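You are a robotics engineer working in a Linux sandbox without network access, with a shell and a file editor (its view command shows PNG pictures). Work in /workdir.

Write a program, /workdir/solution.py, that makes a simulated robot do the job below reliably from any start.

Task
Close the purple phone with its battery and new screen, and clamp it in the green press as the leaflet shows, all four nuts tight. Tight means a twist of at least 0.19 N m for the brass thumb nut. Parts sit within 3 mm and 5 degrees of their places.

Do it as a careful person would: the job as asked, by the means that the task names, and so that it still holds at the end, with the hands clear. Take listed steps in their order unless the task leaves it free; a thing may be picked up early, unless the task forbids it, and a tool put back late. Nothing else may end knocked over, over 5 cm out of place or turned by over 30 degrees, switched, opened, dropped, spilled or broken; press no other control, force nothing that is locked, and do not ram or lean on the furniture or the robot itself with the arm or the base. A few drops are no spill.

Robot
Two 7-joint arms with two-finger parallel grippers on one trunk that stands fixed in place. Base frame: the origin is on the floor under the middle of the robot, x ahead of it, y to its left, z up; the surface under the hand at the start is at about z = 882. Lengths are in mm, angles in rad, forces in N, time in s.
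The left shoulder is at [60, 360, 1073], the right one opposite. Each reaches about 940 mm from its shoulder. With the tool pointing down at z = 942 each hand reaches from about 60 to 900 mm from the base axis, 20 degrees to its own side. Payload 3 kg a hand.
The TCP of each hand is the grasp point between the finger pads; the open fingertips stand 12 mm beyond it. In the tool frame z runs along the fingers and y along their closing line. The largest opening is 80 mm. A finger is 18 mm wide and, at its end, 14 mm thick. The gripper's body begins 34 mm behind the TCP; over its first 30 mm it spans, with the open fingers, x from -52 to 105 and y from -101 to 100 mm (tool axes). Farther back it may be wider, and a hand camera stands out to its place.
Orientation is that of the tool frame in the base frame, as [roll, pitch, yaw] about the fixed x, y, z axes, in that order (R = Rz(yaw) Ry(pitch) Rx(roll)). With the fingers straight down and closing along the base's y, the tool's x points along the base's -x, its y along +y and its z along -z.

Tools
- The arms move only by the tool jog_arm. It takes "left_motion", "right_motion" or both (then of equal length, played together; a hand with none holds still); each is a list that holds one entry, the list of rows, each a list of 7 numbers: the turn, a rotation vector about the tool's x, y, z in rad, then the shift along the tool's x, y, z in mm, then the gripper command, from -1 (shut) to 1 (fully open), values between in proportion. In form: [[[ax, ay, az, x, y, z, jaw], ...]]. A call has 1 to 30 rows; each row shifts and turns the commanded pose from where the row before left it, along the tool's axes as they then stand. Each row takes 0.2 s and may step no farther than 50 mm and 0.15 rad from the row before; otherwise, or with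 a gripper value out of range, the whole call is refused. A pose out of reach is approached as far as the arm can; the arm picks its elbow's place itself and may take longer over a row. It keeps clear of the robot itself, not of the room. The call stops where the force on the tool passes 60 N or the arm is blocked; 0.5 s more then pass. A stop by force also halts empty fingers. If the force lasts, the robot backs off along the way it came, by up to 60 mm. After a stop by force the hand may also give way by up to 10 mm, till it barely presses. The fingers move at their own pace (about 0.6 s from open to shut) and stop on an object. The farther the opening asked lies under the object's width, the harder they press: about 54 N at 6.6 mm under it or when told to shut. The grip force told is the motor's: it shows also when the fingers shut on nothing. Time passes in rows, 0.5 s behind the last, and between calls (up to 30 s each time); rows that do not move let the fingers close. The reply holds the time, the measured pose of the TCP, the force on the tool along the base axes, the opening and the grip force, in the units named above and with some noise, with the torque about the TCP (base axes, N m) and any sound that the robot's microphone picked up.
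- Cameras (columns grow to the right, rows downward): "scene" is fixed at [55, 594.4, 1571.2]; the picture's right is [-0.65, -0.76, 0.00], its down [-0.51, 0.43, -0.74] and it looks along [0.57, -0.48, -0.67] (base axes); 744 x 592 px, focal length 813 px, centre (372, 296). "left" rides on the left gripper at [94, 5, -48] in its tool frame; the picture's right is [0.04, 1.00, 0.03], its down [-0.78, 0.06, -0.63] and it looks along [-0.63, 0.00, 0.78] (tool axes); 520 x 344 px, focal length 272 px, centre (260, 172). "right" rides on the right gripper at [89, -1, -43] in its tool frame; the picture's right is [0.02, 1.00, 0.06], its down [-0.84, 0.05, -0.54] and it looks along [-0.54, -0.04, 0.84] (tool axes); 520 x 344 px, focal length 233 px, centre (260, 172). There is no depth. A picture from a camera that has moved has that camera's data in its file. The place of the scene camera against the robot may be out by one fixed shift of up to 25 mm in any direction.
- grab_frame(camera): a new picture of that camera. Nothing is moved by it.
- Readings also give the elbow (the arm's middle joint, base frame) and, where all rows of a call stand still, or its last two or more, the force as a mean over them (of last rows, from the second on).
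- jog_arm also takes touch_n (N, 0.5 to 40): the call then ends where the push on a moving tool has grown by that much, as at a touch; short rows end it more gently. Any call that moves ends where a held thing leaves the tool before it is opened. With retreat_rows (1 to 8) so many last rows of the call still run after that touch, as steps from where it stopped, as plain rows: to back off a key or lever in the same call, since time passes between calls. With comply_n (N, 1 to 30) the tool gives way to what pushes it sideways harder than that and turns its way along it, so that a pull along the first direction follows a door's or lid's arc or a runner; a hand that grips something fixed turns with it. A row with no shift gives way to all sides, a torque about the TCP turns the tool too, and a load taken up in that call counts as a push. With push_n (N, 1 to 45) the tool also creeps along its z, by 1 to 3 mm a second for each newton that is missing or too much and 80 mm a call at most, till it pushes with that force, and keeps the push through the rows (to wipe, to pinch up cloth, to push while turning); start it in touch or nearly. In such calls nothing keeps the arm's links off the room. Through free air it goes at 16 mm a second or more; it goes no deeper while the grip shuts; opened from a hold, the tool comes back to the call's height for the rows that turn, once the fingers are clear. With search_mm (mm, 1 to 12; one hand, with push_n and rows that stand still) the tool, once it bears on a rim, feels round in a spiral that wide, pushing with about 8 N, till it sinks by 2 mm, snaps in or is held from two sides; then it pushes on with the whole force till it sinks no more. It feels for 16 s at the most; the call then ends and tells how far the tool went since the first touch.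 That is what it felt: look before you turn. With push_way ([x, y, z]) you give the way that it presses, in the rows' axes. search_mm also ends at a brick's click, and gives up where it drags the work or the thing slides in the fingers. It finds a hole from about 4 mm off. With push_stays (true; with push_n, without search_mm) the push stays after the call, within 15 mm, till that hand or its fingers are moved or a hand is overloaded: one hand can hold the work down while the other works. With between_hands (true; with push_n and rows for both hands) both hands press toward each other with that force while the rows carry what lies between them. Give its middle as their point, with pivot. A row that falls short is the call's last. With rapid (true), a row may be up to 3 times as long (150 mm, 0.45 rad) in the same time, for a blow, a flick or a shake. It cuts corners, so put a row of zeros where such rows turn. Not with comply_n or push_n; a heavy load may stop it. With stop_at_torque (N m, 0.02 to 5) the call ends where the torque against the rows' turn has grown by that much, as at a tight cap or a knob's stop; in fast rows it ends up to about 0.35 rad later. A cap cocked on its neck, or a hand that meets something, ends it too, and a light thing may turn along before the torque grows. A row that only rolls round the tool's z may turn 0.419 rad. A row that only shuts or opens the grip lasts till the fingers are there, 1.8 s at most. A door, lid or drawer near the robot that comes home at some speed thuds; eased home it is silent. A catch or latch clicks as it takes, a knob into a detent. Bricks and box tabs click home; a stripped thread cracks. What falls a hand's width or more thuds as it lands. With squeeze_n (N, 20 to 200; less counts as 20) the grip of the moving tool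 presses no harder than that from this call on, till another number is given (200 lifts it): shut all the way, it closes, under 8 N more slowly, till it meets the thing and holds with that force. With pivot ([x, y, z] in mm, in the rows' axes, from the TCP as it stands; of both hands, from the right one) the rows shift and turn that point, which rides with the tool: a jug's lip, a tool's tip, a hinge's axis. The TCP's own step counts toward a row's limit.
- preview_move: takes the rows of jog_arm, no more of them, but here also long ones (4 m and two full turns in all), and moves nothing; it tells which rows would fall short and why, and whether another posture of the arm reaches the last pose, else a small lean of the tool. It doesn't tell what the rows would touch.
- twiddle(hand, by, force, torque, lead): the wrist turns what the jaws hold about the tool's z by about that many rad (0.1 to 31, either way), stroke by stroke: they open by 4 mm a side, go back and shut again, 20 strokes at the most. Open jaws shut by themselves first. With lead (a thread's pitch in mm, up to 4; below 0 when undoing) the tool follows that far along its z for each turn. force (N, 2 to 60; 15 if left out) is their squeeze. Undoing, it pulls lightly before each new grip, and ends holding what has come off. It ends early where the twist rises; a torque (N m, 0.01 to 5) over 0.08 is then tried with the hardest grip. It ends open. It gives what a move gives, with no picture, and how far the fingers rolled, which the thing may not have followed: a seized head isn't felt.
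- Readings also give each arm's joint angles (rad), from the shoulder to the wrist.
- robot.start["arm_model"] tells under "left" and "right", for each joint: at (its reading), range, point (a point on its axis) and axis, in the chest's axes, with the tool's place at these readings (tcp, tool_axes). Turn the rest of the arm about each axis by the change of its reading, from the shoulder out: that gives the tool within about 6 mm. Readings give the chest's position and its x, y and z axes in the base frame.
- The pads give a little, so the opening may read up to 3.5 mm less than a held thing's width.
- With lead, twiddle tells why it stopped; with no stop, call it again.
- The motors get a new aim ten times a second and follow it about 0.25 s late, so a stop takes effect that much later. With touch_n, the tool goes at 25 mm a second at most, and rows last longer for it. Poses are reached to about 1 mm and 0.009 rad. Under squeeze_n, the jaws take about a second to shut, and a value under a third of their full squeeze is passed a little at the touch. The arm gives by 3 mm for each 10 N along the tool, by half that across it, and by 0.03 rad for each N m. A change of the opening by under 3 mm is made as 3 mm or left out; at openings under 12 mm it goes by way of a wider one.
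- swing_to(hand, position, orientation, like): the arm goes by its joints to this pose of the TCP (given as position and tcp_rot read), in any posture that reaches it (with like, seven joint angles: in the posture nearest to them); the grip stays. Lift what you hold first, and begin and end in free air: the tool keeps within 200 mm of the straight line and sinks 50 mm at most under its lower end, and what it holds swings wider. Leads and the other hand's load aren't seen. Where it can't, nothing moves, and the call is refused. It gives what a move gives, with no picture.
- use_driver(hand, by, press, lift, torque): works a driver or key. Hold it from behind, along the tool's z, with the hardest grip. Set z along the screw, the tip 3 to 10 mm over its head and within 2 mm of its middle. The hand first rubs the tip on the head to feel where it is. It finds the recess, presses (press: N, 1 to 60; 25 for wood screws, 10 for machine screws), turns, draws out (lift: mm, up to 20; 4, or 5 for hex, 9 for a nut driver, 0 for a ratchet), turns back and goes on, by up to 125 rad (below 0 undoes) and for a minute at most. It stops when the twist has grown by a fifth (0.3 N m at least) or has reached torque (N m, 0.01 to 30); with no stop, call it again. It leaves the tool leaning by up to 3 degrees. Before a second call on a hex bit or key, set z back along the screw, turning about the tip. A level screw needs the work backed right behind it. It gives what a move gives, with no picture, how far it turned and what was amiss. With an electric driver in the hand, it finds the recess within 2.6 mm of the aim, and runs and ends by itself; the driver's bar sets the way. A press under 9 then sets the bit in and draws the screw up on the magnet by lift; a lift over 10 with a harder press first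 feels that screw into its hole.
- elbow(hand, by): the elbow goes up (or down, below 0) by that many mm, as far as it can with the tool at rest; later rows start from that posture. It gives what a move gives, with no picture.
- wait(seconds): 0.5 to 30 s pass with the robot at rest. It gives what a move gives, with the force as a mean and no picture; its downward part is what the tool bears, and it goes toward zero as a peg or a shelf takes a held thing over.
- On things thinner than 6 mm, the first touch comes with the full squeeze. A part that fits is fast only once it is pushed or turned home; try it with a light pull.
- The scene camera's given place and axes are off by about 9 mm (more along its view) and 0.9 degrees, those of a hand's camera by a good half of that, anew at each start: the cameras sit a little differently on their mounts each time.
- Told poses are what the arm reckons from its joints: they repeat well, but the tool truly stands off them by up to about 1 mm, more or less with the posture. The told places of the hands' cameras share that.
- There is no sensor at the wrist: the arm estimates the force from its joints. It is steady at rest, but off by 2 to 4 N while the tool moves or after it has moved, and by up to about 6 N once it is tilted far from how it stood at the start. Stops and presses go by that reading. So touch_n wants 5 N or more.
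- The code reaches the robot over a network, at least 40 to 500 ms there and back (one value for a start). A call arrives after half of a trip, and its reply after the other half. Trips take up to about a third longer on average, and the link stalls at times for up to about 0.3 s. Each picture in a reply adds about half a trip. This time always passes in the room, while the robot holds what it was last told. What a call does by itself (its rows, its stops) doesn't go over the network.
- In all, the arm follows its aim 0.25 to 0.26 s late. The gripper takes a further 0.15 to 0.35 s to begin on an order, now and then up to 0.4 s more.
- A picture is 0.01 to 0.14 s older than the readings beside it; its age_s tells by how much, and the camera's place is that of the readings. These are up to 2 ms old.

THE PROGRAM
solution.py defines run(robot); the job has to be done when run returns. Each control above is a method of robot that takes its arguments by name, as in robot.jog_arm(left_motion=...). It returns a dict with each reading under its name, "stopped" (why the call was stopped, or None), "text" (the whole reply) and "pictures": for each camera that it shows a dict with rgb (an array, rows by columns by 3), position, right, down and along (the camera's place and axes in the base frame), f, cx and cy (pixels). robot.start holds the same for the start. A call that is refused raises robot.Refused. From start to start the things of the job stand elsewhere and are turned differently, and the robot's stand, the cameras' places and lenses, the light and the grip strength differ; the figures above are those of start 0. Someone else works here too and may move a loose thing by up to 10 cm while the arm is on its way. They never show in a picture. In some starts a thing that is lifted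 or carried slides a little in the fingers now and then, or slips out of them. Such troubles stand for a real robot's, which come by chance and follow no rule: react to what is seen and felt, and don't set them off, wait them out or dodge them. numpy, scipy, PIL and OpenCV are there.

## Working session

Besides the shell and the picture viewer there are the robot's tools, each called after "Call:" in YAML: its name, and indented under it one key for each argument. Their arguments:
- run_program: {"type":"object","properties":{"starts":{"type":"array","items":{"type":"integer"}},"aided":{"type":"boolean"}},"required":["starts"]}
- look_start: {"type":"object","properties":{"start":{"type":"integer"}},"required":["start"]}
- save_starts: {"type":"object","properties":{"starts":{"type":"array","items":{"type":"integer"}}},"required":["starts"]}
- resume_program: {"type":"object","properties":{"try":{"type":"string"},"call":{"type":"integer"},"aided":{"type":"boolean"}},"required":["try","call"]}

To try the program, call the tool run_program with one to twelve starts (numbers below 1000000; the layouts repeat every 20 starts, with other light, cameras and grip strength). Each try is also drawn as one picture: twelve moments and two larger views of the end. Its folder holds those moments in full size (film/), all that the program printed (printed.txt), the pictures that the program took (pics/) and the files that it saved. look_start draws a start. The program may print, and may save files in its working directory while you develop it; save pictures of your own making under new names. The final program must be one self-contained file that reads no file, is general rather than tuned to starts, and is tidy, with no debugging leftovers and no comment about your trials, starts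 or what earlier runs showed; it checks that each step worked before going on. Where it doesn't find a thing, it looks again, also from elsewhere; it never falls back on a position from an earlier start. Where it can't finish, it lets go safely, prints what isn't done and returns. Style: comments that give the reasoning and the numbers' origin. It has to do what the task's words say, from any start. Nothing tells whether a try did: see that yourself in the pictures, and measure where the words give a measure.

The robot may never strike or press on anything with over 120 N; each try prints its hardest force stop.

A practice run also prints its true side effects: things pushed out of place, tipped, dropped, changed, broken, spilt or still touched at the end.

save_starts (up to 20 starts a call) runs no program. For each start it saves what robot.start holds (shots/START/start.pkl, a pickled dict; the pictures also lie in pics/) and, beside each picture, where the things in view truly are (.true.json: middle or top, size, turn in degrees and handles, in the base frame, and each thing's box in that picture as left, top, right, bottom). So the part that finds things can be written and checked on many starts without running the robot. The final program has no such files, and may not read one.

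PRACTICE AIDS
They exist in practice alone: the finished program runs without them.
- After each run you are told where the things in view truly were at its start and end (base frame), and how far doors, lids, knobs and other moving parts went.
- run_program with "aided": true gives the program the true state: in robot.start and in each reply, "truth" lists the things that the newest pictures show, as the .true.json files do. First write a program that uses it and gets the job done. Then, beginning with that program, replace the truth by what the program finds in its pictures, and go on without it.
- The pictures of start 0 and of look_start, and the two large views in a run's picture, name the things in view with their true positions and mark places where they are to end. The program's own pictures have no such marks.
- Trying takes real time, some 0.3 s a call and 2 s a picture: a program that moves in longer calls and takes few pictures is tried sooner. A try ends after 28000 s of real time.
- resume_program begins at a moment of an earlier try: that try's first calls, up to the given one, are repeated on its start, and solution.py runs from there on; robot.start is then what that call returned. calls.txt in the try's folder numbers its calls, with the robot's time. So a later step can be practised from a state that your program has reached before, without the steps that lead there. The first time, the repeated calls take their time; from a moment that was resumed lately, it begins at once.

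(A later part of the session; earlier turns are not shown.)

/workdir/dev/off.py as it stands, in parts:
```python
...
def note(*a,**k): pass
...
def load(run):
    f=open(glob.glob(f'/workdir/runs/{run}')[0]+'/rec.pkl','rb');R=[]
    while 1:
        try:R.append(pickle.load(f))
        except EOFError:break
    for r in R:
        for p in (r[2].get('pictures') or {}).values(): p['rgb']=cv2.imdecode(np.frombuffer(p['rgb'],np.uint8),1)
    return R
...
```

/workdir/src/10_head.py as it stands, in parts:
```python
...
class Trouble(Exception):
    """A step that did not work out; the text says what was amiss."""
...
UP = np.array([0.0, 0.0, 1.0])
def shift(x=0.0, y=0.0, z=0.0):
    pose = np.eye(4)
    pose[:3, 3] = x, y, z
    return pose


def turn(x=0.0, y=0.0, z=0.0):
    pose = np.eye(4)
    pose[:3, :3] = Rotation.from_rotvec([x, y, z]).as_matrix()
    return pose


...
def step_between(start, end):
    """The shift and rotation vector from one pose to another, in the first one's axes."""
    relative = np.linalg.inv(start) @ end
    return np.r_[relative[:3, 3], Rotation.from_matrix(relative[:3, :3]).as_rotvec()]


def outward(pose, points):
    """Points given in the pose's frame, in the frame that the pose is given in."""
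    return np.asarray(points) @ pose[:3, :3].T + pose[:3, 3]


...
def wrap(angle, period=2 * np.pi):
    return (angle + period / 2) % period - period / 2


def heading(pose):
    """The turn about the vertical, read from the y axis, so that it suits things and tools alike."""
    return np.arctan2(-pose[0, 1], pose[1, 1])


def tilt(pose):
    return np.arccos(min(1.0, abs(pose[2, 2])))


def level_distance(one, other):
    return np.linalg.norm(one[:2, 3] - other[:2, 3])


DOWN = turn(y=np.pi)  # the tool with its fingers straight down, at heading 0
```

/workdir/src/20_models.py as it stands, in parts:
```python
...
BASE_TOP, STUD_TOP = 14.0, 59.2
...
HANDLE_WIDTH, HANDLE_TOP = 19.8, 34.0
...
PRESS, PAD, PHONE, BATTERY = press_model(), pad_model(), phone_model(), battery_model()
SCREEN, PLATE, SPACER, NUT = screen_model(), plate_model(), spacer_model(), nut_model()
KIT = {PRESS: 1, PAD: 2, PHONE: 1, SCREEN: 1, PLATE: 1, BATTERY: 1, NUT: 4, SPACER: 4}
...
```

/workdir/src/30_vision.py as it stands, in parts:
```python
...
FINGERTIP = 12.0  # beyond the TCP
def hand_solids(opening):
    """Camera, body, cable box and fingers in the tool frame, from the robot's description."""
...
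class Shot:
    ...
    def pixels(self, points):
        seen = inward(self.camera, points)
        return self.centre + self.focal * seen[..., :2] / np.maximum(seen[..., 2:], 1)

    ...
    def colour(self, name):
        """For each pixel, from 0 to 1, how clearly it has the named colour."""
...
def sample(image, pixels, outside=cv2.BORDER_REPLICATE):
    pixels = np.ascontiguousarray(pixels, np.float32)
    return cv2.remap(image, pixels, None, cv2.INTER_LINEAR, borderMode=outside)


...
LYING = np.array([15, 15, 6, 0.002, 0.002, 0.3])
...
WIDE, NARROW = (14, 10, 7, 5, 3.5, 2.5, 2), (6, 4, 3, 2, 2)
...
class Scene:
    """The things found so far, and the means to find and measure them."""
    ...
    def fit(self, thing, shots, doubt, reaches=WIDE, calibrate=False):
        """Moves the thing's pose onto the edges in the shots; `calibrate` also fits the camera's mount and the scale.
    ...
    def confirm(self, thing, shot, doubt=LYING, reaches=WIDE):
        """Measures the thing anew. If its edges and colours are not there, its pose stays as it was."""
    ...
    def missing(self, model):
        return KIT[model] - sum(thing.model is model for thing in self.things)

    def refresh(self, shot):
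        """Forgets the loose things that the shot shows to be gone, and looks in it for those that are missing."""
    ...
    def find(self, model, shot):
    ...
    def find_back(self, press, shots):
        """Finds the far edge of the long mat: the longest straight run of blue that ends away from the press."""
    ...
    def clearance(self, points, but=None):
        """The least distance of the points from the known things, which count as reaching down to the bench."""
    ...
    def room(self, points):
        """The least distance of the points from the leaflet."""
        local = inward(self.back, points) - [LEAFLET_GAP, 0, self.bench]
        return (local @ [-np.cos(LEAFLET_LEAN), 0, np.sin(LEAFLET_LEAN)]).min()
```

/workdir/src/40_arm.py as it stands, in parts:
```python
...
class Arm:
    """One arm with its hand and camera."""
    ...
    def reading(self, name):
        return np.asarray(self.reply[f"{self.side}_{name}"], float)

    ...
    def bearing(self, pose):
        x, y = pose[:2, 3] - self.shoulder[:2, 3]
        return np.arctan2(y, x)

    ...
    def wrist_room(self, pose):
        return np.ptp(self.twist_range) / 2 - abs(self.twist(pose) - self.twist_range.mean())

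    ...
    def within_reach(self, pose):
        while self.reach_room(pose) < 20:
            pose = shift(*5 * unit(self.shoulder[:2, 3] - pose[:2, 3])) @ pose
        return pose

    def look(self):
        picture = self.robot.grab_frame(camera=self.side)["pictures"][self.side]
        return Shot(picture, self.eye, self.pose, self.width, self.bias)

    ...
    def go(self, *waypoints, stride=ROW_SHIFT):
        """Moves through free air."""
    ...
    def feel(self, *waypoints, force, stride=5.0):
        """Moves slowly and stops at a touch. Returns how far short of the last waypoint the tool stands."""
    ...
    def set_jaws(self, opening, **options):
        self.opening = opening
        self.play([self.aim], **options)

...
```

View /workdir/tmp/a.png

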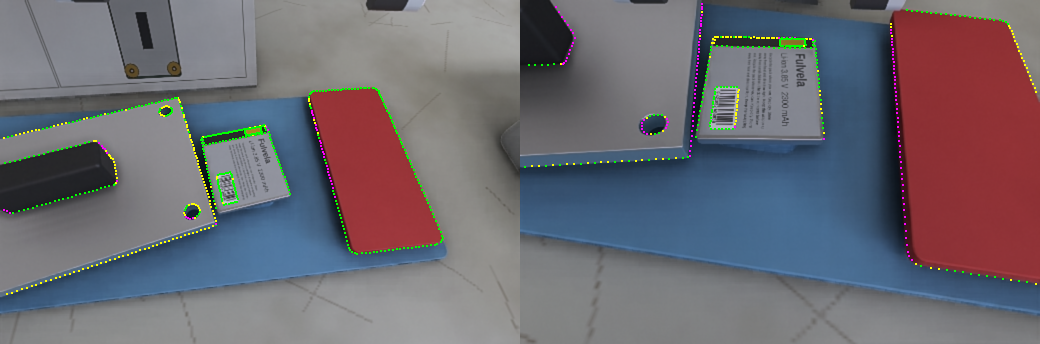

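```bash
cd /workdir && cp -r src tmp/src_013 && cat > src/50_job.py <<'E'
# ----------------------------------------------------------------- the job

class Grip:
    """How a part is held."""

    def __init__(self, spans, tips, spare, squeeze, play=0.0):
        self.spans = spans  # between the fingers: across the part and, if that fits the hand, along it
        self.tips = tips  # the fingertips' height over its underside
        self.spare = spare  # how much higher they may stay and still hold it
        self.squeeze = squeeze  # N; 20 is the gentlest there is, 200 the full grip
        self.play = play  # how far from its middle the fingers may take it


GRIPS = {
    PAD: Grip([59], 0.8, 2.5, 20, play=20),
    PHONE: Grip([59], 1.2, 3.0, 25, play=20),
    BATTERY: Grip([50, 62], 1.0, 1.8, 20, play=16),
    SCREEN: Grip([58.4], -0.7, 2.0, 20, play=20),  # so thin that the tips reach past it, beside its pedestal
    PLATE: Grip([HANDLE_WIDTH], 11, 8.0, 200),
    SPACER: Grip([20], 1.2, 3.0, 40),  # firmly, or a touch on the stud cocks it between the pads
    NUT: Grip([27.6], 4.0, 5.5, 20),
}
GAP = 8.0  # the open jaws leave half of this on each side of a part
CARRY = 92.0  # over the bench; the studs end at 60 mm and a nut on them at 73
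LEAD = 1.25 / (2 * np.pi)  # an M8 thread, per radian
FREE_TURN = 4.6 * 2 * np.pi  # a nut meets its spacer 6 to 7 mm down the stud, after five turns or more
FLAT = np.pi / 2  # a nut offers the jaws the same faces again after a quarter turn
TIGHT = 0.33  # N m: the 0.19 asked for, and the 0.11 that the torque reading may be off, and a little more


def hand_points(opening):
    """Points on the underside of the hand, in the tool frame."""
    points = []
    for middle, half, _ in hand_solids(opening):
        ticks = [np.linspace(-size, size, int(size / 4) + 3) for size in half[:2]] + [[half[2]]]
        points.append(middle + np.stack(np.meshgrid(*ticks), -1).reshape(-1, 3))
    return np.vstack(points)


class Job:
    def __init__(self, robot):
        self.left, self.right = self.arms = Arm(robot, "left"), Arm(robot, "right")
        self.scene = Scene()
        self.press = None
        self.arm = None  # the one that is over the work; the other is parked
        self.balked = []  # tool poses at which a grasp has failed

    # ---- getting about

    def travel(self, arm, target, height=CARRY + FINGERTIP):
        """Goes to the target by way of a height that clears everything on the bench."""
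        waypoints = [shift(z=self.scene.bench + height - pose[2, 3]) @ pose for pose in (arm.aim, target)
                     if pose[2, 3] < self.scene.bench + height - 3]
        arm.go(*waypoints, target)

    def park(self, arm):
        way = 1 if arm is self.left else -1
        aside = max(way * self.press.pose[1, 3] + 350, 380)
        self.travel(arm, shift(380, way * aside, self.scene.bench + 320) @ DOWN)

    def engage(self, arm):
        if self.arm is not arm:
            self.park(self.right if arm is self.left else self.left)
            self.arm = arm

    def engage_for(self, pose):
        """Takes the arm that reaches the pose best, but does not change arms without need."""
        self.engage(max(self.arms, key=lambda arm: (arm.ease(pose), arm is self.arm)))

    def view(self, arm, point, distance, angle, lean=0.0):
        """Takes a picture of the point, from this distance and with the hand at this heading."""
        hand = turn(z=angle) @ turn(y=lean) @ DOWN
        # The camera sits at about (90, 0, -45) in the tool frame. Between 0 and 50 degrees
        # from the fingers' line it sees the bench, beyond that the fingers.
        sighted = np.array([90, 0, -45]) + distance * np.array([-np.sin(0.5), 0, np.cos(0.5)])
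        arm.opening = 80.0
        self.travel(arm, arm.within_reach(shift(*point) @ hand @ shift(*-sighted)))
        return arm.look()

    def place_of(self, x, y, z):
        return shift(*np.array([x, y, z]) * self.scene.scale)

    # ---- finding the work

    def survey(self):
        """Looks over the bench in front of the robot, finds the press and calibrates both cameras on it."""
        scene = self.scene
        shots = []
        for lean, x in ((0.25, 470), (0.15, 620), (0.45, 330)):
            for arm, y in ((self.right, -170), (self.left, 230)):
                shots.append(self.view(arm, [x, y, scene.bench], 410, 0, lean))
                scene.find(PRESS, shots[-1])
            if scene.things and len(shots) > 2:
                break
        else:
            raise Trouble("the press is not to be seen")
        self.press = scene.things[0]
        self.press.loose = False
        for arm in self.arms:
            self.engage(arm)
            self.calibrate(arm)
        scene.find_back(self.press, shots)
        for shot in shots:
            scene.refresh(shot)
        note("survey missing", {model.name: scene.missing(model) for model in KIT if scene.missing(model)})

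    def calibrate(self, arm):
        """Finds where the camera truly sits on the hand: only then does the press stand still in all views."""
        scene, press, known = self.scene, self.press, self.press.pose
        inner = np.sign(arm.twist_range.mean())  # the way in which the wrist has room
        doubt = LYING * ([1, 1, 2, 1, 1, 1] if arm is self.arms[0] else [0.1, 0.1, 0.1, 1, 1, 0.05])
        shots = []
        for aside, distance, angle, lean in ((0, 260, 0, 0.4), (0, 200, 1.7, 0), (0, 200, 0.85, 0.3),
                                             (55, 200, 0, 0), (-55, 200, 0, 0), (0, 165, 0, 0)):
            shots.append(self.view(arm, outward(press.pose, [-10, aside, BASE_TOP]), distance,
                                   heading(press.pose) + inner * angle, lean))
            if len(shots) < 3:
                scene.fit(press, shots, doubt, FAR, calibrate=True)
            share = scene.fit(press, shots, doubt, calibrate=True)
            note("  cal", share, step_between(np.eye(4), arm.eye.error) * [1, 1, 1, 1e3, 1e3, 1e3], scene.scale * 100, press.pose, level=len(shots) < 6)
        if share < 0.55:
            raise Trouble(f"the {arm.side} camera could not be calibrated")
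        if arm is self.arms[0]:
            scene.bench, scene.scale_doubt = press.pose[2, 3], 1e-6
        else:  # each arm's told poses are off in their own way
            arm.bias = known @ np.linalg.inv(press.pose)
            note("  bias", step_between(known, press.pose) * [1, 1, 1, 1e3, 1e3, 1e3])
            arm.aim, press.pose = arm.bias @ arm.aim, known

    def search(self, model):
        """Looks over the bench, piece by piece, until a loose part of this kind turns up."""
        scene, shots = self.scene, []
        spots = [self.press.pose @ shift(x, y) for x in (0, 170) for y in (130, -60, -270)]
        for spot in sorted(spots, key=lambda spot: level_distance(spot, self.arm.aim)):
            self.engage_for(spot)
            shots.append(self.view(self.arm, spot[:3, 3], 270, heading(self.press.pose), 0.1))
            scene.refresh(shots[-1])
            if scene.loose(model):
                return
        if not scene.find_fallen(model, shots):
            raise Trouble(f"no {model.name} is to be seen")

    def follow_press(self, shot):
        """Measures the press anew, since it stands loose on the bench. What is in it goes along."""
        scene, press, before = self.scene, self.press, self.press.pose
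        share = scene.fit(press, [shot], np.array([0.3, 0.3, 0.05, 0.0002, 0.0002, 0.003]), NARROW[1:])
        share = scene.refit(press, [shot], share, [before], np.array([8, 8, 0.05, 0.0002, 0.0002, 0.08]), FAR + WIDE)
        note("  press", share, step_between(before, press.pose) * [1, 1, 1, 1e3, 1e3, 1e3], press.pose, truth=press)
        for thing in scene.things:
            if not thing.loose and thing is not press:
                thing.pose = press.pose @ np.linalg.inv(before) @ thing.pose

    # ---- taking a part

    def choose(self, things, goal):
        """Takes the arm and returns the thing that suit each other and the goal best."""
        def merit(pair):
            arm, thing = pair
            fetch, bring = arm.ease(thing.pose), arm.ease(goal)
            return 10 * min(fetch, 0) + min(fetch, bring), arm is self.arm, -level_distance(thing.pose, goal)

        arm, thing = max(((arm, thing) for arm in self.arms for thing in things), key=merit)
        self.engage(arm)
        return thing

    def grasps(self, thing):
        """The ways to take the thing: the tool's pose in its frame, and the span between the fingers."""
        model, grip, scale = thing.model, GRIPS[thing.model], self.scene.scale
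        tips = max(grip.tips * scale, self.scene.bench + 0.3 - thing.pose[2, 3])
        if model.symmetry:
            ways = [(turn(z=quarter * np.pi / 2 + half) @ shift(x, 0, tips), span)
                    for quarter, span in enumerate(grip.spans) for half in (0, np.pi)
                    for x in {0, grip.play, -grip.play}]
        elif tilt(thing.pose) < TIPPED:
            ways = [(turn(z=spin) @ shift(z=tips), grip.spans[0]) for spin in np.arange(36) * np.pi / 18]
        else:  # from straight above, by the ends of its level diameter
            tips = np.linalg.inv(thing.pose) @ shift(*self.scene.middle(thing) - 4 * UP)
            ways = [(tips @ turn(z=np.arctan2(*thing.pose[1::-1, 2]) + half), grip.spans[0]) for half in (0, np.pi)]
        return [(way @ shift(z=FINGERTIP) @ DOWN, span * scale) for way, span in ways]

    def plan_grasp(self, thing, goal, shot):
        """Settles on the grasp that keeps best clear of the neighbours, the mat's edge and the leaflet."""
        scene, arm = self.scene, self.arm
        others = [other for other in scene.things + scene.pedestals if other is not thing]

        def merit(way):
            grasp, span = way
            tool = thing.pose @ grasp
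            points = outward(tool, hand_points(span + GAP))
            in_mat = (points[:, 2] < scene.bench + MAT - 1) * sample(shot.colour("blue"), shot.pixels(points)[None])
            wrist = min(arm.wrist_room(tool), arm.wrist_room(self.turned(thing.model, goal, grasp) @ grasp))
            failures = sum(level_distance(tool, pose) < 10 and abs(wrap(heading(tool) - heading(pose), np.pi)) < 0.5
                           for pose in self.balked)
            # All in mm of clearance, of which 5 are plenty. A straight wrist and a central hold settle the ties.
            return (min(scene.clearance(points, others), 5) + 0.25 * min(scene.room(points), 20)
                    - min(0.4 * in_mat.sum(), 6) - 6 * failures + 30 * min(wrist - 0.3, 0)
                    - abs(wrap(heading(tool) - heading(self.press.pose))) - 0.1 * np.hypot(*grasp[:2, 3]))

        thing.grasp, thing.span = max(self.grasps(thing), key=merit)
        note("  grasp", thing.pose @ thing.grasp, "clear", scene.clearance(outward(thing.pose @ thing.grasp, hand_points(thing.span + GAP)), others), "room", scene.room(outward(thing.pose @ thing.grasp, hand_points(thing.span + GAP))), "merit", merit((thing.grasp, thing.span)))

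    def turned(self, model, goal, grasp):
        """Of the goal's equivalent turns, the one that suits the wrist."""
        if model is NUT:  # wound back, so that the first stroke is a long one
            return goal @ turn(z=self.arm.twist_range[1] - 0.4 + self.arm.bearing(goal) - heading(goal @ grasp))
        if not model.symmetry:
            return goal @ turn(z=-heading(grasp))
        return min((goal @ turn(z=angle) for angle in np.arange(0, 6, model.symmetry)),
                   key=lambda pose: abs(wrap(heading(pose @ grasp) - heading(goal))))

    def expect(self, thing, shots, within):
        """Measures the thing in the shots. Someone may have moved it; then it is sought anew."""
        before = thing.pose
        if not self.scene.confirm(thing, shots[-1], anyhow=True) or level_distance(before, thing.pose) > within:
            self.scene.things.remove(thing)
            self.scene.refresh(shots[-1])
            raise Trouble(f"the {thing.model.name} is not where it was")

    def pick(self, thing, goal):
        """Measures the thing from afar and from just over it, grips it and lifts it off."""
        scene, arm, grip = self.scene, self.arm, GRIPS[thing.model]
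        far = self.view(arm, thing.pose[:3, 3], 200, heading(self.press.pose))
        self.expect(thing, [far], 25)
        for other in scene.things:
            if other.loose and other is not thing and level_distance(other.pose, thing.pose) < 110:
                scene.confirm(other, far, NARROW)
        scene.refresh(far)
        self.plan_grasp(thing, goal, far)
        arm.opening = thing.span + GAP
        self.travel(arm, thing.pose @ thing.grasp @ shift(z=-38))
        near = arm.look()
        self.expect(thing, [far, near], 5)
        scene.fit(thing, [far, near], doubt_of(thing), NARROW)
        note("  lies", thing.pose, truth=thing)
        tool = thing.pose @ thing.grasp
        self.balked.append(tool)
        short = arm.feel(tool @ shift(z=-25), tool, force=8)
        note("  short", short, step_between(tool, arm.pose) * [1, 1, 1, 1e3, 1e3, 1e3], arm.reading("ft_force"))
        if short > grip.spare:
            raise Trouble(f"the fingers met something beside the {thing.model.name}")
        thing.grasp = np.linalg.inv(thing.pose) @ arm.pose
        # Shut all the way, the jaws would fold a pad once it begins to bow.
        arm.set_jaws(thing.span - 2.5 if thing.model is PAD else 0.0, squeeze_n=grip.squeeze)
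        note("  gripped", arm.width, thing.span, arm.reading("finger_force"))
        arm.load, thing.loose = thing, False
        self.check_hold()
        self.balked.pop()
        scene.leave_pedestal(thing)
        arm.go(shift(z=10) @ arm.aim, stride=10)

    def holds(self):
        """The pads give, so the opening reads up to 3.5 mm less than what is held; a nut's flats take 2 more."""
        return -5.5 < self.arm.width - self.arm.load.span < 2.5

    def check_hold(self):
        if not self.holds():
            raise Trouble(f"the {self.arm.load.model.name} is not between the fingers")

    def release(self):
        if self.arm.load:
            self.arm.set_jaws(self.arm.load.span + GAP)
            self.arm.load = None

    def let_go(self):
        """Opens the jaws and lifts the hand clear."""
        self.release()
        rise = self.scene.bench + CARRY + FINGERTIP - self.arm.aim[2, 3]
        if rise > 3:
            self.arm.go(shift(z=rise) @ self.arm.aim)
E
grep -n "gripped" runs/013*/log.txt | awk '{print $(NF-2)-$(NF-1), $(NF-1), $NF}' | awk '{k=int($2/8); if(!(k in lo)||$1<lo[k])lo[k]=$1; if(!(k in hi)||$1>hi[k])hi[k]=$1; if(!(k in f)||$3<f[k])f[k]=$3} END{for(k in lo)print k*8,lo[k],hi[k],f[k]}'; grep -A8 "ADD pad" runs/013_start10[145]/log.txt | grep -c . ; for r in 101 104 105 116; do grep -v "confirm\|  go " runs/013_start$r/log.txt | grep -A9 "ADD pad" | grep "gripped\|held" | cut -c1-90; done
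```

```text
16 -2.11 0.32 15.70
24 -2 -0.13 15.70
40 -0.89 -0.76 16.30
48 -0.98 -0.07 11.30
56 -0.66 0 9.30
59
48 69   gripped 58.00 58.15 15.20
51 73   held 0.78 [-0.8 -0.3 -0.0 -0.6 17.0 -7.5] 58.00 TRUE 400 92 967 h3 t0
53 75   held 0.79 [0.0 0.6 -0.0 -0.5 -5.2 3.1] 58.00 TRUE 399 92 913 h3 t1
112 167   gripped 58.00 58.15 15.00
115 171   held 0.79 [-0.4 0.5 0.0 0.8 9.9 -3.1] 58.00 TRUE 399 93 966 h2 t1
117 173   held 0.81 [-0.5 0.3 -0.0 0.4 4.3 1.7] 58.00 TRUE 400 92 914 h2 t1
49 79   gripped 55.40 55.67 18.00
52 83   held 0.58 [-0.0 -0.4 1.5 -0.1 -14.4 2.2] 55.40 TRUE 381 129 968 h5 t0
54 85   held 1.00 [0.0 -0.2 0.0 -0.3 1.6 0.8] 55.40 TRUE 381 129 911 h6 t1
124 191   gripped 55.60 55.67 18.00
127 196   held 0.76 [-0.4 0.3 -0.1 -0.1 5.0 -3.0] 55.20 TRUE 381 130 965 h5 t1
129 198   held 0.84 [0.2 -0.2 -0.0 -0.4 -0.5 2.8] 55.20 TRUE 382 130 911 h6 t1
49 75   gripped 57.40 57.66 10.80
52 79   held 0.81 [-0.2 -0.0 -0.1 1.0 14.4 -1.2] 57.40 TRUE 349 183 979 h-4 t1
54 81   held 0.86 [0.2 -0.2 -0.0 0.6 -6.6 1.1] 57.40 TRUE 349 184 926 h-4 t1
112 172   gripped 57.40 57.66 9.30
115 176   held 1.00 [1.0 -0.5 -0.0 0.0 -12.6 -2.2] 57.40 TRUE 349 184 979 h-4 t1
117 178   held 0.99 [-0.6 0.4 0.0 0.5 3.2 2.4] 57.40 TRUE 348 184 925 h-4 t1
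49 74   gripped 58.40 58.75 17.20
52 78   held 0.77 [0.1 -0.2 0.0 -0.0 -4.7 0.5] 58.40 TRUE 341 149 974 h14 t0
54 79   held 0.66 [0.2 0.1 1.4 0.5 -26.7 -1.0] 58.40 TRUE 341 151 923 h14 t0
112 164   gripped 58.40 58.75 13.90
115 168   held 0.86 [0.4 -0.1 0.0 0.0 -10.3 -3.0] 58.40 TRUE 341 150 974 h14 t0
117 170   held 0.89 [-0.4 0.1 0.0 -0.1 -4.0 -1.2] 58.40 TRUE 340 150 922 h14 t1
```

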